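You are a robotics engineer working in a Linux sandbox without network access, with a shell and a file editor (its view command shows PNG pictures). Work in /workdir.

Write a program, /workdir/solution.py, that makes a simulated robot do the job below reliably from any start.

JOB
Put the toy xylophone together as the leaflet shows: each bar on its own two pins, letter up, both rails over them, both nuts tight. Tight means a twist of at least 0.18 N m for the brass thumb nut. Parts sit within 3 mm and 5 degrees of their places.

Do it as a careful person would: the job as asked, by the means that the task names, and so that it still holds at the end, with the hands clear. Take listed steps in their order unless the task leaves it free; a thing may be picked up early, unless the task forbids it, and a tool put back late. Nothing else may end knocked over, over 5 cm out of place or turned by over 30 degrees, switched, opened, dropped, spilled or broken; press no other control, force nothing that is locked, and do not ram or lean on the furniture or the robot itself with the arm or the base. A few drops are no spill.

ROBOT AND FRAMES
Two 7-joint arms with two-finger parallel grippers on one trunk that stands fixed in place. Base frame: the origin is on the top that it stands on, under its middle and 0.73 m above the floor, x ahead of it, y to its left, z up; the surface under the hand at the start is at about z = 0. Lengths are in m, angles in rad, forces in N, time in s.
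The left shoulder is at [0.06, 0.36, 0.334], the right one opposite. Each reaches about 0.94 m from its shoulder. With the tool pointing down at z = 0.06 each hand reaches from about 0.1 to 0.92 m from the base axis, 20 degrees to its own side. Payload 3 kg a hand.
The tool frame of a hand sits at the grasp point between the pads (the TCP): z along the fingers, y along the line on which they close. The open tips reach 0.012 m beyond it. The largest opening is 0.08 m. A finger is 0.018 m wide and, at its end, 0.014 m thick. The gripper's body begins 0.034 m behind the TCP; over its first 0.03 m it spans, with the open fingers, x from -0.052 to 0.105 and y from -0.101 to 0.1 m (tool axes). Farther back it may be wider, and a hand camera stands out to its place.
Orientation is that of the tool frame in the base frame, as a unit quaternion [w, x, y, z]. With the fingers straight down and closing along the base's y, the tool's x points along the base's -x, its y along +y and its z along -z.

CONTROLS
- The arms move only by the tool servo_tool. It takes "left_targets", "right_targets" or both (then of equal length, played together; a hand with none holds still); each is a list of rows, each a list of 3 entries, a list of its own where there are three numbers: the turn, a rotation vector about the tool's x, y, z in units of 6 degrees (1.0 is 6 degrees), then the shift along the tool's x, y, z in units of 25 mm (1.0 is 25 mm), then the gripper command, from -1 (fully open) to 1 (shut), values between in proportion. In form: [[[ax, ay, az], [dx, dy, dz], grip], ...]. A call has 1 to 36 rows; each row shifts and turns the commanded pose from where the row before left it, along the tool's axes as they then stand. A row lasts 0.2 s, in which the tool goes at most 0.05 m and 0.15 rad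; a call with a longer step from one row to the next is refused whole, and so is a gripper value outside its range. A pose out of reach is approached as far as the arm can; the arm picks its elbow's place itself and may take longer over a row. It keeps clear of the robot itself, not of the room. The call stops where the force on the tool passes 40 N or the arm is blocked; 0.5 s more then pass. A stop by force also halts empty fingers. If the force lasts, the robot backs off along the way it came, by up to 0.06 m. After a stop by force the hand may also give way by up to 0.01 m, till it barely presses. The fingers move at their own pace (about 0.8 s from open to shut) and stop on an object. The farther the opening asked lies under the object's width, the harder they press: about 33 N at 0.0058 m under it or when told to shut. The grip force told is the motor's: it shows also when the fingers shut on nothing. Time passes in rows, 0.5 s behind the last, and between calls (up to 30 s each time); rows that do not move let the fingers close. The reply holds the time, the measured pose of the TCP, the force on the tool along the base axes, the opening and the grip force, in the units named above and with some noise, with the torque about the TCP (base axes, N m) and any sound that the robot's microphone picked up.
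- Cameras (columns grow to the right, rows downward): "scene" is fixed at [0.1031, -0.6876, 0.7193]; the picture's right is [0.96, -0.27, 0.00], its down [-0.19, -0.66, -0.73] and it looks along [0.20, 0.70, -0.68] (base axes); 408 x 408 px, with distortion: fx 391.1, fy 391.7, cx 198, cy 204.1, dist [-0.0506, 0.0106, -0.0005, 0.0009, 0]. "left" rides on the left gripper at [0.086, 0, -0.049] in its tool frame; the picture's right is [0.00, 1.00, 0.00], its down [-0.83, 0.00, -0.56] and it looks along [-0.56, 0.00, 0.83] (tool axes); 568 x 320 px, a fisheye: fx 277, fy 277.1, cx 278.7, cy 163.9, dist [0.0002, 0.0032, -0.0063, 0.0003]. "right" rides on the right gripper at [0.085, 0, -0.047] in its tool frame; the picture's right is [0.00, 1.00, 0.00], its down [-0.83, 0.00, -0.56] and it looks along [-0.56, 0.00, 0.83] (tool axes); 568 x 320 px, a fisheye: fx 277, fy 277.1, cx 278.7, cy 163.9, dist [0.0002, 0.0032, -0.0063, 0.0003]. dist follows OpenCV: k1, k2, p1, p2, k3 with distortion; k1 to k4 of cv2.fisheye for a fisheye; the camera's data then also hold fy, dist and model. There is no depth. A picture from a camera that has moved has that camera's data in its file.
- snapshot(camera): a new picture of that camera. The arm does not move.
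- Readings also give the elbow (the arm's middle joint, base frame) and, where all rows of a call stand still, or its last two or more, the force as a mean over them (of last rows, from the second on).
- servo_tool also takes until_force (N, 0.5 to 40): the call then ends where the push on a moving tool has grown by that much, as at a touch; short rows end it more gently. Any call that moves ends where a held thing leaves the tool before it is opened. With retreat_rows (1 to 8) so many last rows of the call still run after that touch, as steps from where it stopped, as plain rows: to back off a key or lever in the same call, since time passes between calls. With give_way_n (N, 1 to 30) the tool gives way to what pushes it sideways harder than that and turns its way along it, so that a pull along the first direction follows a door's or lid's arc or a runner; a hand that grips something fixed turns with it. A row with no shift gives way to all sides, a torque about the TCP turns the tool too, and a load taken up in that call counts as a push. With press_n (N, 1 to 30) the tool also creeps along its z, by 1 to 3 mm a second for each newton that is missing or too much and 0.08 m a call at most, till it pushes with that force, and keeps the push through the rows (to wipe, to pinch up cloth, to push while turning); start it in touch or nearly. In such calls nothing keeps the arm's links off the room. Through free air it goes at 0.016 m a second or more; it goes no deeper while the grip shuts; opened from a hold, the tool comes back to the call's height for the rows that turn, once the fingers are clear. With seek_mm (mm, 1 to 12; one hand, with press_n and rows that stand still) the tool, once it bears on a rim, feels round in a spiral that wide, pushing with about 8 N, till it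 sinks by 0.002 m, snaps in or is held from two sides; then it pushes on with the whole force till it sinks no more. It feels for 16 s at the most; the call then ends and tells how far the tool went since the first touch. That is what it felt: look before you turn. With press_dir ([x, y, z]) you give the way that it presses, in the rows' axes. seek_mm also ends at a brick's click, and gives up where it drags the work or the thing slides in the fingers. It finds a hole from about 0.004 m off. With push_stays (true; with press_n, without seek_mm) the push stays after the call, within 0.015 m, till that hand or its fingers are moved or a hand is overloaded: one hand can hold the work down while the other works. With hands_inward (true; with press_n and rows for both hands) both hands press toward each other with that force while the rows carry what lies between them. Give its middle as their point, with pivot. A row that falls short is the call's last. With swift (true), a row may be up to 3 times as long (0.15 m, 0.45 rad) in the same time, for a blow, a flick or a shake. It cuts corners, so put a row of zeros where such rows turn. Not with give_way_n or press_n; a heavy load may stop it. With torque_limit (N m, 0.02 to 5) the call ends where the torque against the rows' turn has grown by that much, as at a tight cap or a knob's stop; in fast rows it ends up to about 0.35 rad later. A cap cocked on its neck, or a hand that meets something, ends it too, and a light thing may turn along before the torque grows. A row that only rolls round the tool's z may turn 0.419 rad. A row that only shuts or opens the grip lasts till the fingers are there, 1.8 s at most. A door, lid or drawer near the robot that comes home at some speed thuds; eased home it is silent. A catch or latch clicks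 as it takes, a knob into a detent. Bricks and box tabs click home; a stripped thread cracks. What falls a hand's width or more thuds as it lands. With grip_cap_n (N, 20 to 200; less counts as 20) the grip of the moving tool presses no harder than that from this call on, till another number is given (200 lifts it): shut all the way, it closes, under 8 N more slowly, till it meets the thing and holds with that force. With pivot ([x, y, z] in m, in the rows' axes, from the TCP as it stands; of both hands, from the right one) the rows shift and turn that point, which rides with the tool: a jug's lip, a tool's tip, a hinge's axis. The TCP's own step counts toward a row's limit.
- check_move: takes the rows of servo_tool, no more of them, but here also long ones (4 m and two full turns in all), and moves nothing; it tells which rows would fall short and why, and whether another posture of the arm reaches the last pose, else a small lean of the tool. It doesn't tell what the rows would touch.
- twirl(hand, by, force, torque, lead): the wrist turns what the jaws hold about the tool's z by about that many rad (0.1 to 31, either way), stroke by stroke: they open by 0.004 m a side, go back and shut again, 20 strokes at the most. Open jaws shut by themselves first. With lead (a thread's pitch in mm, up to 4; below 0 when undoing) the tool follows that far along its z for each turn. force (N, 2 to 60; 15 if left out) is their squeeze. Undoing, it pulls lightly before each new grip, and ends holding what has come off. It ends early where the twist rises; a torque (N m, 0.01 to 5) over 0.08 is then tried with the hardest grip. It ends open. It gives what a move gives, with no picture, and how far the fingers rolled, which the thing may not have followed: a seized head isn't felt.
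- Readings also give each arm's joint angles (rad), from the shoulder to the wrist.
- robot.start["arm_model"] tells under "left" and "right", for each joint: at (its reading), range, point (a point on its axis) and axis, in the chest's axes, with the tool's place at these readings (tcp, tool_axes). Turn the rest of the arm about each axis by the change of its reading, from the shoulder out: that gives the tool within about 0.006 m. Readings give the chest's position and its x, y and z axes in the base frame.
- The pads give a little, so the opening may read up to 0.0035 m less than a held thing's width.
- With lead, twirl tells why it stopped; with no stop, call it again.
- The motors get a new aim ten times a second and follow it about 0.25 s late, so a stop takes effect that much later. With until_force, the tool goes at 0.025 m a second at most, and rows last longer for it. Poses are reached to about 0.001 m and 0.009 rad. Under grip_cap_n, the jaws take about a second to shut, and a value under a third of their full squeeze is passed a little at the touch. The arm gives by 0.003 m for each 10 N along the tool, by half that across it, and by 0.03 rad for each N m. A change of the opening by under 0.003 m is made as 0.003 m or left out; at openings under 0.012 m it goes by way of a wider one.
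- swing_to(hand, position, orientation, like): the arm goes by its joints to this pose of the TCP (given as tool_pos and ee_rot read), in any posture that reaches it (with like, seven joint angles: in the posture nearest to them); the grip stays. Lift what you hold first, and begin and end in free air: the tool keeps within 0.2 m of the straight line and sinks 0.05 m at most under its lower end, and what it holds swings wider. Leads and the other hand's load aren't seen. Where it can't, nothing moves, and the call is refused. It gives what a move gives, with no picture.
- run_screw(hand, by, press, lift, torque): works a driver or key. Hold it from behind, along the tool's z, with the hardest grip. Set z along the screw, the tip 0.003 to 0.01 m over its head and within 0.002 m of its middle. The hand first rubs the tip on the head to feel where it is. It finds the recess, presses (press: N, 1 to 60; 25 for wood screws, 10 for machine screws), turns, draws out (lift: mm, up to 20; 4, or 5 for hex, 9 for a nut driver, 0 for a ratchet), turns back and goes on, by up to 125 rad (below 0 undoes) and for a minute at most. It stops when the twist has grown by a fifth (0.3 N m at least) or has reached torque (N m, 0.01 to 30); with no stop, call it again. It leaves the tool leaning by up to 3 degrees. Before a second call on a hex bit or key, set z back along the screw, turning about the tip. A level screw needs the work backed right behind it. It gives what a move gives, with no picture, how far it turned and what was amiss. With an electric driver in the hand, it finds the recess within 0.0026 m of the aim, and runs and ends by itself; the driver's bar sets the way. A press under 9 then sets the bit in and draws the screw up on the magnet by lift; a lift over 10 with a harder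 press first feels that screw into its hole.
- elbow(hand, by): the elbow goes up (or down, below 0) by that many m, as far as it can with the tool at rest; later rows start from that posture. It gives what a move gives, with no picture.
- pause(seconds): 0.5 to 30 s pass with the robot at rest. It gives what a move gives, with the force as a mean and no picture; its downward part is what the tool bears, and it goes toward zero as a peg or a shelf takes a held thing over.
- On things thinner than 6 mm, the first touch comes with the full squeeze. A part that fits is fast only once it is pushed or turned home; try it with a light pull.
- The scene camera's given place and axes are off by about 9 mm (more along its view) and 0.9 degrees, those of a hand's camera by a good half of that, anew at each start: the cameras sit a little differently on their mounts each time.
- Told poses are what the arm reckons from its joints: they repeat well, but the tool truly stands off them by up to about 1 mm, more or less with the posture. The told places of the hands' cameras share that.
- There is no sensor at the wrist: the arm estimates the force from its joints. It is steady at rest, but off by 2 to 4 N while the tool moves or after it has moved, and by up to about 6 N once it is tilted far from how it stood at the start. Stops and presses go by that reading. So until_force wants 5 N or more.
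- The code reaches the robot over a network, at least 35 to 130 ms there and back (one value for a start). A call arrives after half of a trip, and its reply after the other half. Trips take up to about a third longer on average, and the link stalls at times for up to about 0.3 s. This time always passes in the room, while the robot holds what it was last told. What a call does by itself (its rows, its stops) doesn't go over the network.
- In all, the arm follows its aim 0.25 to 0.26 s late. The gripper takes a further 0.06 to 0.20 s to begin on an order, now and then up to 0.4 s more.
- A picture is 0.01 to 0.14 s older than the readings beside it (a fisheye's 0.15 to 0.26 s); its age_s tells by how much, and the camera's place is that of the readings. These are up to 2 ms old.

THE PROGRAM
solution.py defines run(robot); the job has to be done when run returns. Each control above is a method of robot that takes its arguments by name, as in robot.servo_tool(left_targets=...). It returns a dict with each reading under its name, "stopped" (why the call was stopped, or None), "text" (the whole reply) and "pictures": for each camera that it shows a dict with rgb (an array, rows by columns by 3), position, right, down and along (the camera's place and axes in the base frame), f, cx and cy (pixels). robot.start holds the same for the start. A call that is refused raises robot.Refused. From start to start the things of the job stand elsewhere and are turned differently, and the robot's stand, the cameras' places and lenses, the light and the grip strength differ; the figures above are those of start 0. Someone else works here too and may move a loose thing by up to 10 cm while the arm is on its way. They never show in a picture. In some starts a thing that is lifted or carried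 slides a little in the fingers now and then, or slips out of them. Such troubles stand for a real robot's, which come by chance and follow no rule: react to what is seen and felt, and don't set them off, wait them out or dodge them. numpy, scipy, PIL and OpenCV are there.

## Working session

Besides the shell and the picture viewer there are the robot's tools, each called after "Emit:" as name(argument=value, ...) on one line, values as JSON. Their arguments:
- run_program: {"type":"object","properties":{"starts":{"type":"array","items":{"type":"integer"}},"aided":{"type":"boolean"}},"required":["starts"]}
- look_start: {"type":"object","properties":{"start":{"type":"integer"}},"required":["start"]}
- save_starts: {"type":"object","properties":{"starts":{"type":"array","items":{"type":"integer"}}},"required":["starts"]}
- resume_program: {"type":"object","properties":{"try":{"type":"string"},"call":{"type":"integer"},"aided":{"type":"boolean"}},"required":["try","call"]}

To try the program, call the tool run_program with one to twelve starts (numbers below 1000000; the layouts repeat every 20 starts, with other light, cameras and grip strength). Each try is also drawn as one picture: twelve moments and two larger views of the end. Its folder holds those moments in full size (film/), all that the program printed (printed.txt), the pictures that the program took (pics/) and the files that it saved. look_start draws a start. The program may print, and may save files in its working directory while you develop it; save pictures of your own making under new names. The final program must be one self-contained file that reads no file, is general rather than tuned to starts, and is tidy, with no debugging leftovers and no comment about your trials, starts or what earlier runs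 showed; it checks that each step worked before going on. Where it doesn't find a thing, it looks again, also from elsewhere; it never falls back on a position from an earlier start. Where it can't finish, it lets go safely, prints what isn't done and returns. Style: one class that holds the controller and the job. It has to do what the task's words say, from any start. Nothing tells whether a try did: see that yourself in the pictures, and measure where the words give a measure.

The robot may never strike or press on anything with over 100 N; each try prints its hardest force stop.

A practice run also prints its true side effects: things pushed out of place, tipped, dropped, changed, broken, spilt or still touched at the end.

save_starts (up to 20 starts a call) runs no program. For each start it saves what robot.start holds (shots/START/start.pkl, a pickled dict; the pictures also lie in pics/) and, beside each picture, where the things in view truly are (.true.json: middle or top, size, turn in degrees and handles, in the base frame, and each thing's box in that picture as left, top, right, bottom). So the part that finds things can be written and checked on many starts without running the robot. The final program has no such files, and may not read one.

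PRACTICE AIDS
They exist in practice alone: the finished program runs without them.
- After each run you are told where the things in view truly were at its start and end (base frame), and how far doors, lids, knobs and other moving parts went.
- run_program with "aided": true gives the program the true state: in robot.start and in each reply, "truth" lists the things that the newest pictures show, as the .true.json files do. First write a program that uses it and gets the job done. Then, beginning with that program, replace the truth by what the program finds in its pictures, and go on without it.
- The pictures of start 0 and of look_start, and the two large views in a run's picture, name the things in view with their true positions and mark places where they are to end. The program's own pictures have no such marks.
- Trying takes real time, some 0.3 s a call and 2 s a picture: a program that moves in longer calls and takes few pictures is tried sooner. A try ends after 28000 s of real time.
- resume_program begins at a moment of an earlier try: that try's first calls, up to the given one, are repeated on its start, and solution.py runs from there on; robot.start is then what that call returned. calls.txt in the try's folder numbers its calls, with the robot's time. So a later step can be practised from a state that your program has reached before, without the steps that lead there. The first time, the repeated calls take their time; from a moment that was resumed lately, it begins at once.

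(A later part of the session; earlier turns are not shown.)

```bash
cd /workdir/dev; ls; wc -l src/*.py; cat src/a_head.py
```

```text
base.py
cam.py
e1.py
e2.py
e3.py
e4.py
e5.py
ed.py
geo.py
kin.py
m1.py
m2.py
m3.py
m4.py
m5.py
m6.py
m7.py
m8.py
m9.py
mk.sh
mont.py
off.py
src
src_v1
src_v2
src_v3
src_v4
sum.sh
t1.py
t10.py
t11.py
t12.py
t13.py
t14.py
t15.py
t16.py
t17.py
t18.py
t2.py
t3.py
t4.py
t5.py
t6.py
t7.py
t8.py
t9.py
v.sh
vis0.py
wrap.py
  472 src/a_head.py
  386 src/b_job.py
  271 src/c_job.py
  172 src/d_job.py
   10 src/e_run.py
 1311 total
"""Puts the toy xylophone together: eight tone bars, two keeper rails and two thumb nuts.

Things are found by colour and outline in the hand cameras' pictures and then measured by fitting
their shapes to the edges there. Poses are 4 x 4 matrices in the base frame, in m and rad.
"""
from itertools import product
from types import SimpleNamespace as Record

import cv2
import numpy as np
from scipy import ndimage
from scipy.optimize import minimize
from scipy.spatial.transform import Rotation

X, Y, Z = np.eye(3)
MM = 0.001
DEG = np.pi / 180
SIDES = {"left": 1, "right": -1}
TIP = 12 * MM               # the finger tips' reach beyond the TCP
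HOVER = 0.115               # the TCP's height from which the hand goes down
CLEAR = 0.078               # the height above which a hand or its load is clear of the toy
BITE = 6.5 * MM             # how far down a bar's or rail's sides the finger tips go
NUT_BITE = 10.5 * MM        # and how far down a nut's
GRAIN = 2.5 * MM            # the cells of the maps in which things are searched for
THREAD = 12 * np.pi         # how far a nut runs free from its stud's lead-in down to the rail
TIGHT = 0.22                # the twist that a nut has to stand, in N m
GENTLY = {"step": 0.004, "until_force": 8}
LOOKOUTS = [(0.36, 0.01), (0.33, 0.3), (0.33, -0.3), (0.2, -0.1), (0.2, 0.1), (0.46, 0.25), (0.46, -0.25),
            (0.33, 0.45), (0.33, -0.45)]

# The toy. The frame's x runs from its wide to its narrow end.
BARS = [("red", "C", 151, -119.5), ("orange", "D", 144, -86.5), ("yellow", "E", 137, -53.5),
        ("green", "F", 130, -20.5), ("teal", "G", 122, 20.5), ("blue", "A", 115, 53.5),
        ("purple", "B", 108, 86.5), ("pink", "C", 101, 119.5)]   # colour, letter, length, place
TAPER = 0.0579
LEAN = 27 * DEG             # the leaflet's, from upright
FELT_TOP, PIN_TOP, POST_TOP, DOWEL_TOP, STUD_TOP = 31.0, 46.5, 47.5, 59.0, 69.0

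# Each material's colours, from shaded to glossy, as (log R/G, log B/G, log brightness).
TONES = {name: np.array(ends) for name, ends in {
    "red": [(1.05, -0.06, 4.3), (0.45, -0.03, 5.1)],
    "orange": [(0.58, -0.98, 4.4), (0.36, -0.30, 5.1)],
    "yellow": [(0.18, -0.95, 4.7), (0.07, -0.38, 5.3)],
    "green": [(-0.72, -0.66, 4.1), (-0.22, -0.22, 5.3)],
    "teal": [(-0.90, 0.03, 4.0), (-0.30, 0.00, 5.1)],
    "blue": [(-0.42, 0.58, 4.3), (-0.08, 0.26, 5.2)],
    "purple": [(0.40, 0.74, 4.1), (0.08, 0.21, 5.3)],
    "pink": [(0.53, 0.26, 4.7), (0.27, 0.16, 5.3)],
    "brass": [(0.24, -0.75, 3.1), (0.25, -1.15, 4.6)],
    "mirrored": [(0.20, -0.70, 2.9), (-0.20, -0.72, 2.9)],     # brass in which the mat shows
    "white": [(0.01, -0.07, 4.7), (0.01, -0.04, 5.4)],
    "wood": [(0.16, -0.28, 4.2), (0.21, -0.40, 5.0)],
    "board": [(0.20, -0.20, 3.5), (0.11, -0.27, 4.6)],
    "mat": [(-0.35, -0.19, 3.6), (-0.30, -0.15, 4.7)],
    "steel": [(-0.03, -0.02, 3.8), (-0.03, -0.02, 4.5)],
    "dark": [(0.00, 0.00, 2.4), (0.00, 0.00, 3.8)]}.items()}


def unit(v):
    return v / (np.linalg.norm(v, axis=-1, keepdims=True) + 1e-12)


def pose(place=(0, 0, 0), turn=(0, 0, 0)):
    """The pose with this place and this rotation vector."""
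    matrix = np.eye(4)
    matrix[:3, :3], matrix[:3, 3] = Rotation.from_rotvec(turn).as_matrix(), place
    return matrix


def inverse(matrix):
    return np.linalg.inv(matrix)


def carry(matrix, points):
    return points @ matrix[:3, :3].T + matrix[:3, 3]


def turn_of(matrix):
    return Rotation.from_matrix(matrix[..., :3, :3]).as_rotvec()


def yaw_of(matrix):
    return np.arctan2(matrix[1, 0], matrix[0, 0])


def tilt_of(matrix):
    return np.arccos(np.clip(matrix[2, 2], -1, 1))


def level(matrix, height):
    """The pose laid flat at this height."""
    return pose([*matrix[:2, 3], height], Z * yaw_of(matrix))


def raised(matrix, by):
    return pose(Z * by) @ matrix


def angle_of(matrix):
    return np.linalg.norm(turn_of(matrix))


def grid(xs, ys, zs):
    return np.stack(np.meshgrid(xs, ys, zs, indexing="ij"), -1)


AS_IT_IS = np.eye(4)
HALF_TURN = pose(turn=Z * np.pi)
DOWNWARD = pose(turn=Y * np.pi)


# ---------------------------------------------------------------- shapes

def solid(kind, stuff, centre, size, yaw=0.0, rim=0.0):
    """A box, a plate (only its top's edges show), a rod, a drum or a hole's mouth; in mm."""
    return Record(kind=kind, stuff=stuff, pose=pose(np.array(centre) * MM, Z * yaw),
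                  half=np.array(size) * MM / 2, rim=rim * MM, trust=1.0)


def upright(kind, stuff, x, y, foot, top, width):
    return solid(kind, stuff, [x, y, (foot + top) / 2], [width, width, top - foot])


def mouths(places, half_height, width):
    """The upper and lower mouths of holes that go through a part."""
    both = [solid("mouth", "dark", [x, 0, half_height], [width, width, 0]) for x in places * 2]
    for mouth in both[len(places):]:
        mouth.pose = pose(turn=X * np.pi) @ mouth.pose
    return both


def beam_y(x):
    return 34.8 - TAPER * x


def thing(name, kind, solids, looks, height, **more):
    """Something to be found. Its pose is None till then; height is where its top is expected.

    A part also has its seat on the frame, and the heights above that at which it meets its pins
    (entry) and at which the hand lets go of it (drop).
    """
    return Record(name=name, kind=kind, solids=solids, looks=looks, height=height * MM,
                  pose=None, done=False, loose=kind == "nut", setbacks=0, **more)


def make_frame():
    solids = [solid("box", "wood", [x, 0, 8], [31, length, 12], rim=2)
              for x, length in ((-135.3, 160), (135.3, 120))]
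    for side in (-1, 1):
        middle, yaw = side * beam_y(0), -side * np.arctan(TAPER)
        solids += [solid("box", "wood", [0, middle, 21], [312, 17.7, 14], yaw, rim=2),
                   solid("plate", "white", [0, middle, FELT_TOP - 1.2], [268, 12, 2.4], yaw),
                   upright("rod", "steel", 0, middle, FELT_TOP, POST_TOP, 10.6),
                   upright("rod", "steel", 0, middle, POST_TOP, STUD_TOP, 6)]
        solids += [upright("rod", "steel", x, side * beam_y(x), FELT_TOP, PIN_TOP - 1.5, 4.2)
                   for *_, x in BARS]
        for x in (-145.7, 145.7):
            solids += [upright("rod", "wood", x, side * beam_y(x), 28, POST_TOP, 12.7),
                       upright("rod", "wood", x, side * beam_y(x), POST_TOP, DOWEL_TOP - 3, 6)]
    return thing("frame", "frame", solids, {"wood", "white"}, 28)


def make_bar(colour, letter, length, x):
    solids = [solid("box", colour, [0, 0, 0], [length, 24, 9], rim=0.7)]
    solids += mouths([-beam_y(x), beam_y(x)], 4.5, 5.7)
    seat = pose(np.array([x, 0, FELT_TOP + 4.5]) * MM, Z * np.pi / 2)
    return thing(colour + " bar", "bar", solids, {colour}, 25, seat=seat, letter=letter,
                 entry=(PIN_TOP - FELT_TOP) * MM, drop=BITE + 1.5 * MM)


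def make_rail(side):
    solids = [solid("plate", "white", [0, 0, 0], [310, 16, 9])] + mouths([-146, 0, 146], 4.5, 7.3)
    seat = pose(np.array([0, side * beam_y(0), POST_TOP + 4.5]) * MM, Z * -side * np.arctan(TAPER))
    return thing("keeper rail", "rail", solids, {"white", "steel"}, 25, seat=seat,
                 entry=(STUD_TOP - POST_TOP) * MM, drop=1 * MM)


def make_nut(side):
    solids = [upright("drum", "brass", 0, 0, -2.8, 9, 25.2), upright("drum", "brass", 0, 0, -9, -2.8, 12)]
    seat = pose(np.array([0, side * beam_y(0), POST_TOP + 18]) * MM)
    return thing("thumb nut", "nut", solids + mouths([0], 9, 6.3), {"brass", "mirrored", "yellow"}, 18,
                 seat=seat, entry=(STUD_TOP - POST_TOP - 9) * MM, drop=7.5 * MM, turned=0.0)


def make_leaflet():
    """The leaflet, found by its lower margin. Its x points away from the robot, the way the sheet leans."""
    sheet = solid("box", "white", [67, 0, 132], [14, 450, 305])
    sheet.pose = sheet.pose @ pose(turn=Y * LEAN)
    margin = solid("plate", "white", [12, 0, 0], [24, 442, 0])
    return thing("leaflet", "leaflet", [margin], {"white", "steel"}, 0, sheet=sheet)


MAST_FOOT = upright("rod", "dark", 0, 0, 0, 95, 70)


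def finger_solids(opening):
    reach = opening / MM / 2
    return [solid("box", "dark", [0, side * (reach + out), z], size) for side in (-1, 1)
            for out, z, size in ((8.5, 1, [22, 20, 26]), (20, -27, [30, 40, 36]))]


def top_grip(part, along=0.0):
    """The tool's pose, in the part's axes, in which it holds the upright part from above."""
    return pose([along, 0, 9 * MM + TIP - NUT_BITE if part.kind == "nut" else 4.5 * MM + TIP - BITE]) @ DOWNWARD


def hand_points(opening):
    """Points on the finger tips' ends and on the underside of the gripper's body, in the tool's axes."""
    across = opening / 2 + np.linspace(0, 14 * MM, 6)
    tips = grid(np.linspace(-9, 9, 7) * MM, np.r_[-across, across], TIP)
    body = grid(np.linspace(-0.052, 0.03, 12), np.linspace(-0.1, 0.1, 28), -0.034)
    camera = grid(np.linspace(0.036, 0.105, 10), np.linspace(-0.03, 0.03, 9), -0.034)
    return tips.reshape(-1, 3), np.vstack([body.reshape(-1, 3), camera.reshape(-1, 3)])


def lowest_point(solids):
    """The height of the lowest point of some boxes and drums."""
    drops = [s.half[0] * np.hypot(*s.pose[2, :2]) + s.half[2] * abs(s.pose[2, 2]) if s.kind == "drum"
             else np.abs(s.pose[2, :3]) @ s.half for s in solids]
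    return min(s.pose[2, 3] - drop for s, drop in zip(solids, drops))


def placed(solids, matrix, **changes):
    return [Record(**{**vars(s), "pose": matrix @ s.pose, **changes}) for s in solids]


def outline(shape, eye):
    """Points on a solid's outline as seen from the eye, with tangents and outward normals."""
    eye, half, pieces, lines = carry(inverse(shape.pose), eye), shape.half, [], []
    if shape.kind in ("rod", "drum"):
        slant = np.arccos(min(1.0, half[0] / (np.hypot(*eye[:2]) + 1e-9)))
        for angle in np.arctan2(eye[1], eye[0]) + np.array([-slant, slant]):
            normal = np.array([np.cos(angle), np.sin(angle), 0])
            lines.append((normal * half[0], 2, normal))
    if shape.kind in ("drum", "mouth"):
        angles = np.linspace(0, 2 * np.pi, 48 if half[0] > 8 * MM else 20, endpoint=False)
        out = np.stack([np.cos(angles), np.sin(angles), 0 * angles], 1)
        for end in (1, -1) if shape.kind == "drum" else (1,):
            ring = out * half[0] + Z * end * half[2]
            if shape.kind == "mouth":
                shown, normals = unit(eye - ring)[:, 2] > 0.3, out
            else:
                shown = (end * eye[2] > half[2]) != (np.sum((eye - ring) * out, 1) > 0)
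                normals = unit(out + Z * end)
            pieces.append((ring[shown], np.cross(Z, out)[shown], normals[shown]))
    if shape.kind in ("box", "plate"):
        for axis, first, second in [(a, s, t) for a in range(3) for s in (-1, 1) for t in (-1, 1)]:
            corner = np.roll([0.0, first, second], axis)
            edge = corner * (half - shape.rim)
            if shape.kind == "plate":
                if corner[2] * eye[2] > 0:
                    lines.append((edge, axis, corner * (1 - Z)))
            elif np.sum(corner * (eye - edge) > 0) == 1:
                normal = unit(np.cross(eye - edge, np.eye(3)[axis]))
                normal *= np.sign(normal @ corner)
                lines.append((edge + shape.rim * normal, axis, normal))
    for middle, axis, normal in lines:
        length, tangent = half[axis] - shape.rim - 1.5 * MM, np.eye(3)[axis]
        if length > 0:
            count = int(length / (1.5 * MM if length > 0.03 else 0.75 * MM)) + 1
            points = middle + np.linspace(-length, length, count)[:, None] * tangent
            pieces.append((points, np.tile(tangent, (count, 1)), np.tile(normal, (count, 1))))
    points, tangents, normals = np.concatenate([np.zeros((3, 0, 3)), *map(np.array, pieces)], 1)
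    axes = shape.pose[:3, :3].T
    return carry(shape.pose, points), tangents @ axes, normals @ axes


def ray_entries(eye, points, solids):
    """Where the rays from the eye (0) through the points (1) enter each solid; inf for a miss."""
    poses, half = np.array([s.pose for s in solids]), np.array([s.half for s in solids])[:, None]
    start = (eye - poses[:, None, :3, 3]) @ poses[:, :3, :3]
    way = (points - eye) @ poses[:, :3, :3] + 1e-12
    first, last = np.sort([(-half - start) / way, (half - start) / way], 0)
    first, last = first.max(2), last.min(2)
    rods = np.array([s.kind in ("rod", "drum") for s in solids])
    start, way = start[rods, :, :2], way[rods, :, :2]
    speed = np.sum(way ** 2, 2)
    nearest = -np.sum(start * way, 2) / speed
    inside = nearest ** 2 - (np.sum(start ** 2, 2) - half[rods, :, 0] ** 2) / speed
    inside = np.sqrt(np.maximum(inside, 0))
    first[rods] = np.maximum(first[rods], nearest - inside)
    last[rods] = np.minimum(last[rods], nearest + inside)
    return np.where((first < last) & (last > 0), first, np.inf)


# ---------------------------------------------------------------- pictures

def pixels(lens, points):
    """The fisheye's pixels of points given in the camera's axes."""
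    radius = np.hypot(points[..., 0], points[..., 1]) + 1e-12
    angle = np.arctan2(radius, points[..., 2])
    scale = angle * np.polyval([*lens["dist"][::-1], 1], angle ** 2) / radius
    return points[..., :2] * scale[..., None] * [lens["f"], lens["fy"]] + [lens["cx"], lens["cy"]]


def in_picture(lens, spots):
    size = np.array(lens["rgb"].shape[1::-1])
    within = np.all((spots > 3) & (spots < size - 4), -1)
    return within & (np.linalg.norm(spots - size / 2, axis=-1) < size[0] / 2)


def colours_at(lens, spots):
    spots = spots.astype(np.float32)
    return cv2.remap(lens["rgb"].astype(np.float32), spots, None, cv2.INTER_CUBIC).clip(0)


def tone_of(rgb):
    red, green, blue = np.moveaxis(np.log(rgb + 8), -1, 0)
    return np.stack([red - green, blue - green, (red + green + blue) / 3], -1)


def likeness(rgb, stuffs):
    """How likely it is that each pixel shows one of these materials."""
    spread = np.array([0.065, 0.075, 0.35])
    tone, odds = tone_of(rgb) / spread, {}
    for name, (shaded, glossy) in TONES.items():
        off, span = tone - shaded / spread, (glossy - shaded) / spread
        off -= np.clip(off @ span / (span @ span), 0, 1)[..., None] * span
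        odds[name] = np.exp(-0.5 * np.sum(off ** 2, -1))
    return sum(odds[name] for name in stuffs) / (sum(odds.values()) + 1e-3)


def contrast(stuff, behind):
    """The weights that turn a step in tone into 1 for this material's edge in front of that one."""
    if stuff == "dark":
        return -Z
    back = TONES[behind].mean(0) if behind else np.array([0, -0.2, 4.2])
    step = TONES[stuff].mean(0) - back
    weights = step * [1, 1, 0.15]
    return weights / (weights @ step + 1e-3)


def find_edges(lens, spots, normals, contrasts, reach):
    """The offset along each normal of the likeliest edge within reach, and its strength."""
    steps = np.arange(-reach - 3, reach + 4)
    strip = spots[:, None] + steps[:, None] * normals[:, None]
    sideways = (normals[:, ::-1] * [1, -1])[:, None]
    rgb = sum(colours_at(lens, strip + k * sideways) for k in (-1, 0, 1)) / 3
    slope, tone = np.linalg.norm(rgb[:, 2:] - rgb[:, :-2], axis=2), tone_of(rgb)
    fitting = np.clip(2.5 * np.einsum("nsk,nk->ns", tone[:, 1:-5] - tone[:, 5:-1], contrasts), 0, 1)
    before, here, after = slope[:, 1:-3], slope[:, 2:-2], slope[:, 3:-1]
    score = ((here >= before) & (here > after)) * fitting * here / (here + 15)
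    score *= np.exp(-0.5 * (steps[3:-3] / (0.7 * reach)) ** 2)
    offsets = steps[3:-3] + 0.5 * (before - after) / np.minimum(before - 2 * here + after, -1e-6)
    best = np.arange(len(spots)), score.argmax(1)
    return np.where(score[best] > 0.12, offsets[best], 0), np.where(score[best] > 0.12, score[best], 0)


def attitudes(part, cloud):
    """Poses that the part may have if it fills this cloud of points."""
    middle, half = cloud.mean(0), part.solids[0].half[0]
    if part.kind == "nut":
        return [pose(middle - 2 * MM * Z, Z * yaw * DEG) @ pose(turn=Y * tilt * DEG) @ pose(-2.5 * MM * Z)
                for tilt, yaw in [(0, 0), (180, 0), *product((41, 90), range(0, 360, 30))]]
    core = cloud
    for _ in range(4):
        middle = core.mean(0)
        axis = np.linalg.svd(core - middle, full_matrices=False)[2][0]
        apart = np.linalg.norm(np.cross(cloud - middle, axis), axis=1)
        core = cloud[apart <= np.percentile(apart, 70)]
    first, last = np.percentile((core - middle) @ axis, (0.5, 99.5))
    along = pose(middle, Z * np.arctan2(axis[1], axis[0])) @ pose(turn=-Y * np.arcsin(axis[2]))
    return [along @ pose(X * shift, X * roll * DEG) for shift in ((first + last) / 2, first + half, last - half)
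            for roll in (0, 30, -30, 60, -60, 90)]


def glyph(letter):
    """The letter as it is printed on a bar, at four pixels to the mm."""
    sheet = cv2.putText(np.zeros((120, 120), np.uint8), letter, (20, 95), cv2.FONT_HERSHEY_SIMPLEX, 3, 255, 12)
    left, top, width, height = cv2.boundingRect(sheet)
    sheet = cv2.resize(sheet[top:top + height, left:left + width], (44, 51), interpolation=cv2.INTER_AREA)
    return np.pad(sheet, 5).astype(np.float32)


def footprint(solids, yaw):
    """A filter that answers to the solids' shape from above, less a margin round it."""
    corners = np.array([[-1, -1, 0], [1, -1, 0], [1, 1, 0], [-1, 1, 0]])
    angles = np.arange(12) * np.pi / 6
    circle = np.stack([np.cos(angles), np.sin(angles), 0 * angles], 1)
    shapes = [carry(pose(turn=Z * yaw) @ s.pose, (circle if s.kind == "drum" else corners) * s.half)
              [:, 1::-1] / GRAIN for s in solids if s.kind in ("box", "plate", "drum")]
    middle = np.abs(np.vstack(shapes)).max(0).astype(int) + 6
    mask = np.zeros(2 * middle[::-1] + 1, np.uint8)
    for shape in shapes:
        cv2.fillConvexPoly(mask, np.round((shape + middle) * 16).astype(np.int32), 1, shift=4)
    margin = cv2.dilate(mask, cv2.getStructuringElement(cv2.MORPH_ELLIPSE, (9, 9))) - mask
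    return (mask / mask.sum() - margin / margin.sum()).astype(np.float32)


# ---------------------------------------------------------------- arms

def make_arm(model, chest):
    tool = np.eye(4)
    tool[:3, :3] = Rotation.from_matrix(np.transpose(model["tool_axes"])).as_matrix()
    tool[:3, 3] = model["tcp"]
    return Record(at=np.array(model["at"]), limits=np.array(model["range"]).T, tool=chest @ tool,
                  points=carry(chest, np.array(model["point"])),
                  axes=unit(np.array(model["axis"]) @ chest[:3, :3].T))


def forward(arm, postures):
    """The tool's pose and the joints' points and axes in each posture."""
    link, points, axes = np.tile(np.eye(4), (len(postures), 1, 1)), [], []
    for point, axis, angle in zip(arm.points, arm.axes, (postures - arm.at).T):
        points.append(link[:, :3] @ [*point, 1])
        axes.append(link[:, :3, :3] @ axis)
        link[:, :3, :3] = link[:, :3, :3] @ Rotation.from_rotvec(np.outer(angle, axis)).as_matrix()
        link[:, :3, 3] = points[-1] - link[:, :3, :3] @ point
    return link @ arm.tool, np.stack(points, 1), np.stack(axes, 1)


REST = np.array([-0.15, -0.45, 0, 2.45, 0, 1.15, -0.15])
JOINT_WEIGHTS = np.array([1, 1, 1, 1, 0.7, 0.7, 0.4])


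def distance(change):
    """The size of a change of posture."""
    return np.linalg.norm(change * JOINT_WEIGHTS, axis=-1)


def jacobian(tools, points, axes):
    return np.concatenate([np.cross(axes, tools[:, None, :3, 3] - points), 0.3 * axes], 2)


def solve(arm, goal, postures):
    """Postures near the given ones that put the tool at the goal, and which of them do."""
    for _ in range(35):
        tools, points, axes = forward(arm, postures)
        miss = np.hstack([goal[:3, 3] - tools[:, :3, 3], 0.3 * turn_of(goal @ inverse(tools))])
        rates = jacobian(tools, points, axes)
        damped = rates.transpose(0, 2, 1) @ rates + 1e-4 * np.eye(6)
        step = (rates @ np.linalg.solve(damped, miss[..., None]))[..., 0]
        step /= np.maximum(1, 2 * np.abs(step).max(1, keepdims=True))
        postures = np.clip(postures + step, arm.limits[0] + 0.04, arm.limits[1] - 0.04)
    return postures, np.linalg.norm(miss, axis=1) < 0.5 * MM


# Balls that cover an arm. Links: joint, share of the way to the next one, shift along its axis, radius.
LINK_BALLS = np.array([(1, 0, -0.07, 0.06), (1, 0, 0.07, 0.06), (1, 0.5, 0, 0.06), (1, 0.9, 0, 0.06),
                       (3, 0, -0.05, 0.06), (3, 0, 0.05, 0.06), (3, 0.3, 0, 0.08), (3, 0.62, 0, 0.07),
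                       (5, 0, -0.06, 0.055), (5, 0, 0.06, 0.055)])
SHOULDER, FOREARM = slice(0, 4), slice(7, None)
# The hand: x, y and z in the tool's axes, radius.
HAND_BALLS = np.array([(0, 0, -0.2, 0.055), (0, 0, -0.13, 0.05), (-0.01, 0, -0.075, 0.042),
                       (0, -0.07, -0.07, 0.035), (0, 0.07, -0.07, 0.035), (0.082, 0, -0.062, 0.028),
                       (0, -0.04, -0.012, 0.024), (0, 0.04, -0.012, 0.024), (0, 0, -0.006, 0.018)])
NO_LOAD = np.zeros((0, 4))
# The gaps wanted to the toy, the other arm, the leaflet, the window sill and the things beside the mat.
BERTHS = np.array([0, 0, 0.03, 0.02, 0.01])[:, None]


def balls(tools, points, axes, load=NO_LOAD):
    """The middles and radii of the balls round the links, the hand and, last, its load."""
    joint, share, shift = LINK_BALLS[:, 0].astype(int), LINK_BALLS[:, 1:2], LINK_BALLS[:, 2:3]
    links = points[:, joint] * (1 - share) + points[:, joint + 1] * share + axes[:, joint] * shift
    held = np.vstack([HAND_BALLS, load])
    hand = held[:, :3] @ tools[:, :3, :3].transpose(0, 2, 1) + tools[:, None, :3, 3]
    return np.concatenate([links, hand], 1), np.r_[LINK_BALLS[:, 3], held[:, 3]]


def corner_gaps(beyond, radii):
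    """The least gap of each posture's balls to a block, from how far they are beyond its faces."""
    beyond = np.array(beyond)
    return (np.linalg.norm(beyond.clip(0), axis=0) + beyond.max(0).clip(None, 0) - radii).min(1)


def ball_gaps(middles, radii, others, their_radii):
    """The least gap of each posture's balls to those others."""
    apart = np.linalg.norm(middles[:, :, None] - others[:, None], axis=3)
    return (apart - radii[:, None] - their_radii).min((1, 2))
```

```bash
cd /workdir/dev; cat src/b_job.py
```

```text
class Unfinished(Exception):
    """The job can't be carried on."""


class Xylophone:
    """The controller of both arms and the job that they do."""

    def __init__(self, robot):
        self.robot, self.now = robot, dict(robot.start)
        self.chance, self.refused = np.random.default_rng(0), []
        chest = pose(self.now["chest position"])
        chest[:3, :3] = np.transpose(self.now["chest axes"])
        self.arms = {hand: make_arm(self.now["arm_model"][hand], chest) for hand in SIDES}
        self.jaws = {hand: -1.0 for hand in SIDES}
        self.load = {hand: None for hand in SIDES}
        self.mount = {hand: np.eye(4) for hand in SIDES}
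        self.camera_in_tool = {hand: inverse(self.tool(hand)) @ self.told_camera(self.now["pictures"][hand])
                               for hand in SIDES}
        self.frame, self.leaflet = make_frame(), make_leaflet()
        self.bars = [make_bar(*bar) for bar in BARS]
        self.rails, self.nuts = ([make(side) for side in (-1, 1)] for make in (make_rail, make_nut))
        self.parts = self.bars + self.rails + self.nuts

    # ------------------------------------------------------------ moving

    def tool(self, hand):
        w, *vector = self.now[hand + "_ee_rot"]
        return pose(self.now[hand + "_tool_pos"], Rotation.from_quat([*vector, w]).as_rotvec())

    def posture(self, hand):
        return np.array(self.now[hand + "_joint angles"], float)

    def call(self, control, **arguments):
        """Runs a control and keeps its readings; True if nothing stopped it."""
        reply = getattr(self.robot, control)(**arguments)
        self.now.update(reply)
        return not reply["stopped"]

    def slide(self, hand, goal, step=0.02, **feel):
        """Moves the tool straight to the goal; True if it got there."""
        start = self.tool(hand)
        way = inverse(start) @ goal
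        shift, turn = way[:3, 3], turn_of(way)
        count = int(max(np.linalg.norm(shift) / step, np.linalg.norm(turn) / 0.1)) + 1
        rows = [[list(turn / count / (6 * DEG)),
                 list(shift @ pose(turn=turn * k / count)[:3, :3] / count / 0.025), self.jaws[hand]]
                for k in range(count)]
        for first in range(0, count, 36):
            if not self.call("servo_tool", **{hand + "_targets": rows[first:first + 36]}, **feel):
                return False
        miss = inverse(goal) @ self.tool(hand)
        return np.linalg.norm(miss[:3, 3]) < 4 * MM and angle_of(miss) < 2 * DEG

    def roll(self, hand, angle, step, **feel):
        """Rolls the tool about its own z, clockwise for a thing below it."""
        count = int(np.ceil(abs(angle) / step - 1e-6))
        rows = [[[0, 0, angle / count / (6 * DEG)], [0, 0, 0], self.jaws[hand]]] * count
        return self.call("servo_tool", **{hand + "_targets": rows}, **feel)

    def room_to_roll(self, hand):
        arm = self.arms[hand]
        return abs(arm.limits[int(arm.axes[6] @ arm.tool[:3, 2] > 0), 6] - self.posture(hand)[6])

    def set_jaws(self, hand, opening, squeeze=200):
        self.jaws[hand] = float(np.clip(1 - opening / 0.04, -1, 1))
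        self.call("servo_tool", **{hand + "_targets": [[[0, 0, 0], [0, 0, 0], self.jaws[hand]]]}, grip_cap_n=squeeze)

    def rise(self, hand):
        """Lifts the tool, and with it the lowest end of its load, clear of the toy."""
        tool, part = self.tool(hand), self.load[hand]
        lacking = HOVER - tool[2, 3]
        if part:
            lacking = max(lacking, CLEAR + 0.01 - lowest_point(placed(part.solids[:1], tool @ part.in_hand)))
        if lacking > 5 * MM:
            self.slide(hand, raised(tool, lacking), step=0.012)

    def gaps(self, hand, postures, floor):
        """Each posture's gaps to the room, its gaps to the robot itself, and its kinematics."""
        arm, other, part = self.arms[hand], self.other(hand), self.load[hand]
        load = NO_LOAD
        if part:
            along = np.linspace(-1, 1, 9)[:, None] * part.solids[0].half[0] * X
            load = np.c_[carry(part.in_hand, along), np.full(9, 0.013)]
        chain = forward(arm, postures)
        middles, radii = balls(*chain, load)
        rest, rest_radii = balls(*forward(self.arms[other], self.posture(other)[None]))
        room = [(middles[..., 2] - radii).min(1) - floor, ball_gaps(middles, radii, rest, rest_radii) - 0.06,
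                *self.side_gaps(middles, radii)]
        far = middles[:, FOREARM], radii[FOREARM]
        column = arm.points[0] - np.linspace(0.05, 0.3, 6)[:, None] * Z
        mast = np.linspace(0.02, 0.4, 9)[:, None] * Z
        bulge = 0.045 * np.maximum(0, -np.sin(postures[:, 4]))      # the forearm's, toward the shoulder
        own = [ball_gaps(*far, column[None], 0.085), ball_gaps(*far, mast[None], 0.01),
               ball_gaps(*far, middles[:, SHOULDER], radii[SHOULDER]) - bulge]
        return np.array(room), np.array(own), chain

    def side_gaps(self, middles, radii):
        """The gaps to the leaflet, to the window sill behind it and to what stands beside the mat."""
        edge, half = (pose([0.45, 0, 0]), 0.3) if self.leaflet.pose is None else (self.leaflet.pose, 0.225)
        x, y, z = np.moveaxis(carry(inverse(edge), middles), -1, 0)
        blocks = ([z * np.sin(LEAN) - x * np.cos(LEAN), np.abs(y) - half, z - 0.265],
                  [0.16 - x, z - 0.3], [0.58 - np.abs(y), z - 0.125])
        return [corner_gaps(beyond, radii) for beyond in blocks]

    def risk(self, hand, postures, floor=CLEAR):
        """A cost that grows toward the room, the robot, the joints' ends and refused postures; and the hits."""
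        room, own, chain = self.gaps(hand, postures, floor)
        limits = self.arms[hand].limits
        cost = (2 * np.logaddexp(0, (BERTHS - room) / (0.006 + BERTHS / 4)).sum(0)
                + 1.4 * np.logaddexp(0, -own / 0.012).sum(0)
                + 2 * np.exp(-np.minimum(postures - limits[0], limits[1] - postures) / 0.12).sum(1))
        for refused in self.refused:
            cost += np.exp(-(distance(postures - refused) / 0.4) ** 2)
        return cost, (room[:-1].min(0) < 0) | (own.min(0) < 0), chain

    @staticmethod
    def other(hand):
        return "right" if hand == "left" else "left"

    def choices(self, hand, goals, depth, dislike):
        """Postures for the goals, best first, from which the tool can also go down by depth."""
        arm, found = self.arms[hand], []
        for index in np.argsort(dislike):
            if found and dislike[index] > max(found[0].cost - 1, min(dislike)):
                break
            seeds = self.chance.uniform(*arm.limits, (600, 7))
            seeds[:100] = self.posture(hand) + self.chance.normal(0, 0.4, (100, 7)) * [1, 1, 1, 1, 1, 1, 5]
            high, good = solve(arm, goals[index], seeds)
            low, reached = solve(arm, raised(goals[index], -depth), high)
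            cost = (0.4 if self.load[hand] else 0.15) * distance(high - self.posture(hand))
            cost += dislike[index] + 0.3 * distance(low - high)
            for postures, floor in ((high, CLEAR), (low, -1)):
                risk, hits, chain = self.risk(hand, postures, floor)
                cost += risk + 0.02 / (np.linalg.svd(jacobian(*chain), compute_uv=False)[:, -1] + 0.01)
                good &= reached & ~hits
            found += [Record(cost=c, posture=q, index=index) for c, q in zip(cost[good], high[good])]
            found.sort(key=lambda choice: choice.cost)
        return found

    def route(self, hand, end, shake):
        """Postures that lead clear of everything to the end, with a load kept low and level; or None."""
        start, limits, loaded = self.posture(hand), self.arms[hand].limits, bool(self.load[hand])
        legs = int(distance(end - start) / (0.45 if loaded else 0.9) + shake) + 1
        each = 8 if loaded else 6
        shares = np.arange(each * legs + 1) / each
        blend = np.clip(1 - np.abs(shares[:, None] - np.arange(legs + 1)), 0, 1)

        def with_ends(flat):
            return np.vstack([start, flat.reshape(-1, 7), end])

        def cost_and_slope(flat):
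            stops = with_ends(flat)
            probes = (blend @ stops)[:, None] + np.vstack([np.zeros(7), 1e-5 * np.eye(7)])
            cost, _, (tools, _, _) = self.risk(hand, probes.reshape(-1, 7))
            if loaded:
                cost += 8 * (1 + tools[:, 2, 2]) + ((tools[:, 2, 3] - HOVER) / 0.04) ** 2
            cost, steps = cost.reshape(-1, 8) / each, np.diff(stops, axis=0)
            slope = blend.T @ (cost[:, 1:] - cost[:, :1]) / 1e-5
            pull = 2 * steps * JOINT_WEIGHTS ** 2
            return cost[:, 0].sum() + np.sum(pull * steps), (slope[1:-1] - 2 * np.diff(pull, axis=0)).ravel()

        flat = (np.linspace(start, end, legs + 1)[1:-1] + self.chance.normal(0, 0.3 * shake, 7)).ravel()
        if legs > 1:
            flat = minimize(cost_and_slope, flat, jac=True, method="L-BFGS-B", options={"maxiter": 80},
                            bounds=np.tile(limits.T + [0.08, -0.08], (legs - 1, 1))).x
        room = self.gaps(hand, blend @ with_ends(flat), CLEAR)[0]
        clear = np.all(room.min(1) > np.c_[room[:, [0, -1]], BERTHS / 2].min(1) - 2 * MM)
        return with_ends(flat)[1:] if clear else None

    def swing(self, hand, posture, splits=2):
        """Goes by the joints to the posture, in shorter swings if a long one is refused."""
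        tool = forward(self.arms[hand], posture[None])[0][0]
        x, y, z, w = Rotation.from_matrix(tool[:3, :3]).as_quat()
        try:
            return self.call("swing_to", hand=hand, position=list(tool[:3, 3]), orientation=[w, x, y, z],
                             like=list(posture))
        except self.robot.Refused:
            self.refused.append(posture)
            halves = (self.posture(hand) + posture) / 2, posture
            return splits > 0 and all(self.swing(hand, half, splits - 1) for half in halves)

    def go(self, hand, posture, tries):
        stops = self.route(hand, posture, min(tries, 2))
        return stops is not None and all(self.swing(hand, stop) for stop in stops)

    def travel(self, hand, goals, depth=0.0, dislike=None):
        """Takes the tool through free air to the best of the goals; gives its index, or None."""
        self.rise(hand)
        self.refused = []
        for tries in range(7):
            if self.load[hand] and not self.holds(hand):
                self.let_go(hand)
                break
            choices = self.choices(hand, goals, depth, dislike or [0] * len(goals))[:3 * tries + 1]
            if not choices:
                break
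            if self.go(hand, choices[-1].posture, tries):
                return choices[-1].index
        return None

    def park(self, hand):
        """Takes an arm out of the other one's way; False if it found no way there."""
        self.rise(hand)
        self.refused = []
        return distance(self.posture(hand) - REST) < 0.3 or any(self.go(hand, REST, tries) for tries in range(7))

    def holds(self, hand):
        part = self.load[hand]
        return bool(part) and -5 * MM < self.now[hand + "_opening"] - part.width < 3 * MM

    # ------------------------------------------------------------ seeing

    @staticmethod
    def told_camera(lens):
        axes = np.stack([lens["right"], lens["down"], lens["along"]], 1)
        return pose(lens["position"], turn_of(axes))

    def snap(self, hand, aim=None):
        self.call("pause", seconds=0.5)
        lens = self.robot.snapshot(camera=hand)["pictures"][hand]
        return Record(hand=hand, lens=lens, told=self.told_camera(lens), tool=self.tool(hand), aim=aim,
                      fingers=placed(finger_solids(self.now[hand + "_opening"]), self.tool(hand)))

    def camera(self, view):
        return view.told @ self.mount[view.hand]

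    def project(self, view, points):
        return pixels(view.lens, carry(inverse(self.camera(view)), points))

    def viewpoint(self, hand, spot, yaw, height, lean=20 * DEG):
        """The tool's pose from which its camera, this high above the spot, looks at it."""
        tool = pose(turn=Z * yaw) @ pose(turn=Y * lean) @ DOWNWARD
        camera = tool @ self.camera_in_tool[hand]
        sight = camera[:3, 2] - 0.08 * camera[:3, 1]
        tool[:3, 3] = spot + sight * height / sight[2] - camera[:3, 3]
        return tool

    def look(self, hand, spot, height, yaws=(0, 90, 180, -90), lean=20 * DEG):
        """A view of the spot from above, or None if the hand can't get there."""
        ways = list(product(yaws, (0, -15, 15, 30), (0, 0.06)))
        goals = [self.viewpoint(hand, spot, yaw * DEG, height + up, lean + more * DEG) for yaw, more, up in ways]
        index = self.travel(hand, goals, dislike=[abs(more) / 15 + up / 0.04 for _, more, up in ways])
        return None if index is None else self.snap(hand, spot)

    def others(self, subject):
        """The solids of all that is known to stand or lie on the table, but for the subject's."""
        lying = [other for other in (self.frame, *self.parts) if other.pose is not None and not other.done
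                 and not any(other is this for this in (subject, *self.load.values()))]
        solids = [MAST_FOOT] + [s for other in lying for s in placed(other.solids, other.pose) if s.kind != "mouth"]
        return solids + ([] if self.leaflet.pose is None else placed([self.leaflet.sheet], self.leaflet.pose))

    def surroundings(self, subject, view):
        """The solids that may hide the subject in the view or stand behind it."""
        solids, part = view.fingers + self.others(subject), self.load[view.hand]
        if part and part is not subject:
            solids += placed([s for s in part.solids if s.kind != "mouth"], view.tool @ part.in_hand)
        return solids

    def edges(self, subject, view, reach):
        """Points of the subject's outline that the view should show, and the edges found near them."""
        eye, shapes = self.camera(view)[:3, 3], placed(subject.solids, subject.pose)
        pieces = [outline(shape, eye) for shape in shapes]
        owner = np.repeat(np.arange(len(shapes)), [len(piece[0]) for piece in pieces])
        points, tangents, normals = (np.vstack(column) for column in zip(*pieces))
        spots = self.project(view, points)
        keep = in_picture(view.lens, spots)
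        if keep.sum() < 5:
            return None
        owner, points, tangents, normals, spots = (a[keep] for a in (owner, points, tangents, normals, spots))
        solids, own = shapes + self.surroundings(subject, view), (owner, np.arange(len(owner)))
        stuffs, seen = np.array([s.stuff for s in solids]), True
        for shift in (-0.7 * MM, 0.7 * MM):
            entries = ray_entries(eye, points + shift * normals, solids)
            entries[own] = np.inf
            seen &= entries.min(0) > 0.995
        behind = np.where(np.isfinite(entries.min(0)), stuffs[entries.argmin(0)],
                          "mat" if subject is self.frame else "")
        seen &= behind != stuffs[owner]
        across = unit(self.project(view, points + 1e-4 * tangents) - spots)[:, ::-1] * [1, -1]
        across *= np.sign(np.sum(across * (self.project(view, points + 1e-4 * normals) - spots), 1))[:, None]
        pairs = list(zip(stuffs[owner], behind))
        table = {pair: contrast(*pair) for pair in set(pairs)}
        offsets, strength = find_edges(view.lens, spots, across, np.array([table[p] for p in pairs]), reach)
        rates = np.stack([np.sum((self.project(view, points + 1e-5 * axis) - spots) * across, 1)
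                          for axis in np.eye(3)], 1) / 1e-5
        trust = np.array([s.trust for s in shapes])[owner]
        return Record(points=points[seen], rates=rates[seen], offsets=offsets[seen], spots=spots[seen],
                      strength=strength[seen], trust=trust[seen])

    def fit(self, subject, views, slack, reaches, calibrate=False):
        """Moves the subject, and the camera on its mount if asked, till its outline lies on the edges.

        slack is how far it may be off: mm along and degrees about its axes. Gives the share of the
        outline that has an edge on it in the end: of the edges that fix its x or its y, whichever is less.
        """
        give = np.r_[np.array(slack) * np.repeat([MM, DEG], 3),
                     np.array([4, 4, 8, 8, 8, 8]) * (1e-3 if calibrate else 1e-9)]
        moved, hand = np.zeros(12), views[0].hand
        for reach in reaches:
            found = [(view, self.edges(subject, view, reach)) for view in views]
            found = [(view, edges) for view, edges in found if edges]
            if sum(len(edges.points) for _, edges in found) < 15:
                return 0.0
            rates = np.vstack([np.hstack([self.twist_rates(subject.pose, edges),
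                                          -self.twist_rates(self.camera(view), edges)])
                               for view, edges in found]) * give
            offsets, strength, trust = (np.concatenate([getattr(edges, name) for _, edges in found])
                                        for name in ("offsets", "strength", "trust"))
            step = np.zeros(12)
            for width in (1.0, 0.5, 0.25):
                weights = strength * trust / (1 + ((offsets - rates @ step) / (width * reach)) ** 2) / reach ** 2
                step = np.linalg.solve(rates.T @ (weights[:, None] * rates) + np.eye(12),
                                       rates.T @ (weights * offsets) - moved)
            moved += step
            subject.pose = subject.pose @ pose(*np.split((step * give)[:6], 2))
            if calibrate:
                self.mount[hand] = self.mount[hand] @ pose(*np.split((step * give)[6:], 2))
        matched = (strength > 0) / (1 + ((offsets - rates @ step) / 2.5) ** 2)
        telling = trust[:, None] * unit(rates[:, :2] / give[:2])[:, give[:2] >= MM] ** 4
        return float(np.min(matched @ telling / (telling.sum(0) + 1)))

    @staticmethod
    def twist_rates(body, edges):
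        """How the edges' offsets change as a body shifts along and turns about its own axes."""
        rates = edges.rates @ body[:3, :3]
        return np.hstack([rates, np.cross(carry(inverse(body), edges.points), rates)])

    def shows(self, subject, view, points):
        """How much the view looks like the subject at each point, from -0.4 up; 0 where it can't tell."""
        spots, eye = self.project(view, points), self.camera(view)[:3, 3]
        seen = in_picture(view.lens, spots)
        for shape in self.surroundings(subject, view):
            if shape.kind != "rod" and (shape.stuff in subject.looks or shape.pose[2, 3] > CLEAR):
                wider = Record(**{**vars(shape), "half": shape.half + 2 * MM})
                seen[seen] = np.isinf(ray_entries(eye, points[seen], [wider])[0])
        columns, rows = np.moveaxis(np.round(spots).astype(int) * seen[..., None], -1, 0)
        return (likeness(view.lens["rgb"].astype(float), subject.looks)[rows, columns] - 0.4) * seen

    def map_of(self, subject, view):
        """Points all over the table at the subject's height, and how much they look like it."""
        points = grid(np.arange(0.0, 0.68, GRAIN), np.arange(-0.62, 0.66, GRAIN), subject.height)[:, :, 0]
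        steep = unit(self.camera(view)[:3, 3] - points)[..., 2] > 0.42
        return points, (self.shows(subject, view, points) * steep).astype(np.float32)

    def search(self, subject, view, within=0.26):
        """Level poses near the view's aim where it shows the subject's colours and shape, best first."""
        points, shown = self.map_of(subject, view)
        first, last = {"frame": (0, 360), "leaflet": (-24, 25), "nut": (0, 1)}.get(subject.kind, (0, 180))
        yaws = np.arange(first, last, 3) * DEG
        scores = np.array([cv2.filter2D(shown, -1, footprint(subject.solids, yaw),
                                        borderType=cv2.BORDER_CONSTANT) for yaw in yaws])
        best, found = scores.max(0) * (np.linalg.norm(points - view.aim, axis=-1) < within), []
        drop = subject.height if subject is self.frame else subject.solids[0].half[2]
        while len(found) < 8 and best.max() > 0.15:
            at = np.unravel_index(best.argmax(), best.shape)
            yaw = yaws[scores[:, at[0], at[1]].argmax()]
            found.append(Record(score=best[at], pose=pose(points[at] - Z * drop, Z * yaw)))
            best[np.linalg.norm(points - points[at], axis=-1) < 0.014] = 0
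        return found

    def hulls(self, part, views):
        """The largest lumps of points near the part's last place that all the views show in its colours."""
        reach = np.arange(-1, 1, 0.02) * (part.solids[0].half[0] + 0.035)
        points = grid(part.pose[0, 3] + reach, part.pose[1, 3] + reach, np.arange(0, CLEAR, 2 * MM))
        inside, votes = np.ones(points.shape[:3], bool), np.zeros(points.shape[:3])
        for view in views:
            shown = self.shows(part, view, points[inside])
            votes[inside] += shown > 0
            inside[inside] = shown >= 0
        inside &= votes >= 2
        lumps, _ = ndimage.label(ndimage.binary_dilation(inside, iterations=1 if part.kind == "nut" else 3))
        sizes = np.bincount(lumps[inside], minlength=1)
        return [points[inside & (lumps == label)] for label in np.argsort(-sizes)[:3] if sizes[label] >= 50]

    def read_letter(self, bar, views):
        """Turns the bar's pose the way that its letter stands; with none to be seen, that is underneath."""
        face, sign = grid(*[np.arange(10, -10, -0.25) * MM] * 2, 4.5 * MM)[:, :, 0], glyph(bar.letter)
        ways = [bar.pose @ over @ turn for over in (AS_IT_IS, DOWNWARD) for turn in (AS_IT_IS, HALF_TURN)]
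        best, bar.pose = 0.55, max(ways, key=tilt_of)
        for way, view in product(ways, views):
            if unit(carry(inverse(way), self.camera(view)[:3, 3]))[2] > 0.3:
                paleness = np.log(colours_at(view.lens, self.project(view, carry(way, face))).min(-1) + 8)
                score = cv2.matchTemplate(paleness, sign, cv2.TM_CCOEFF_NORMED).max()
                if score > best:
                    best, bar.pose = score, way
```

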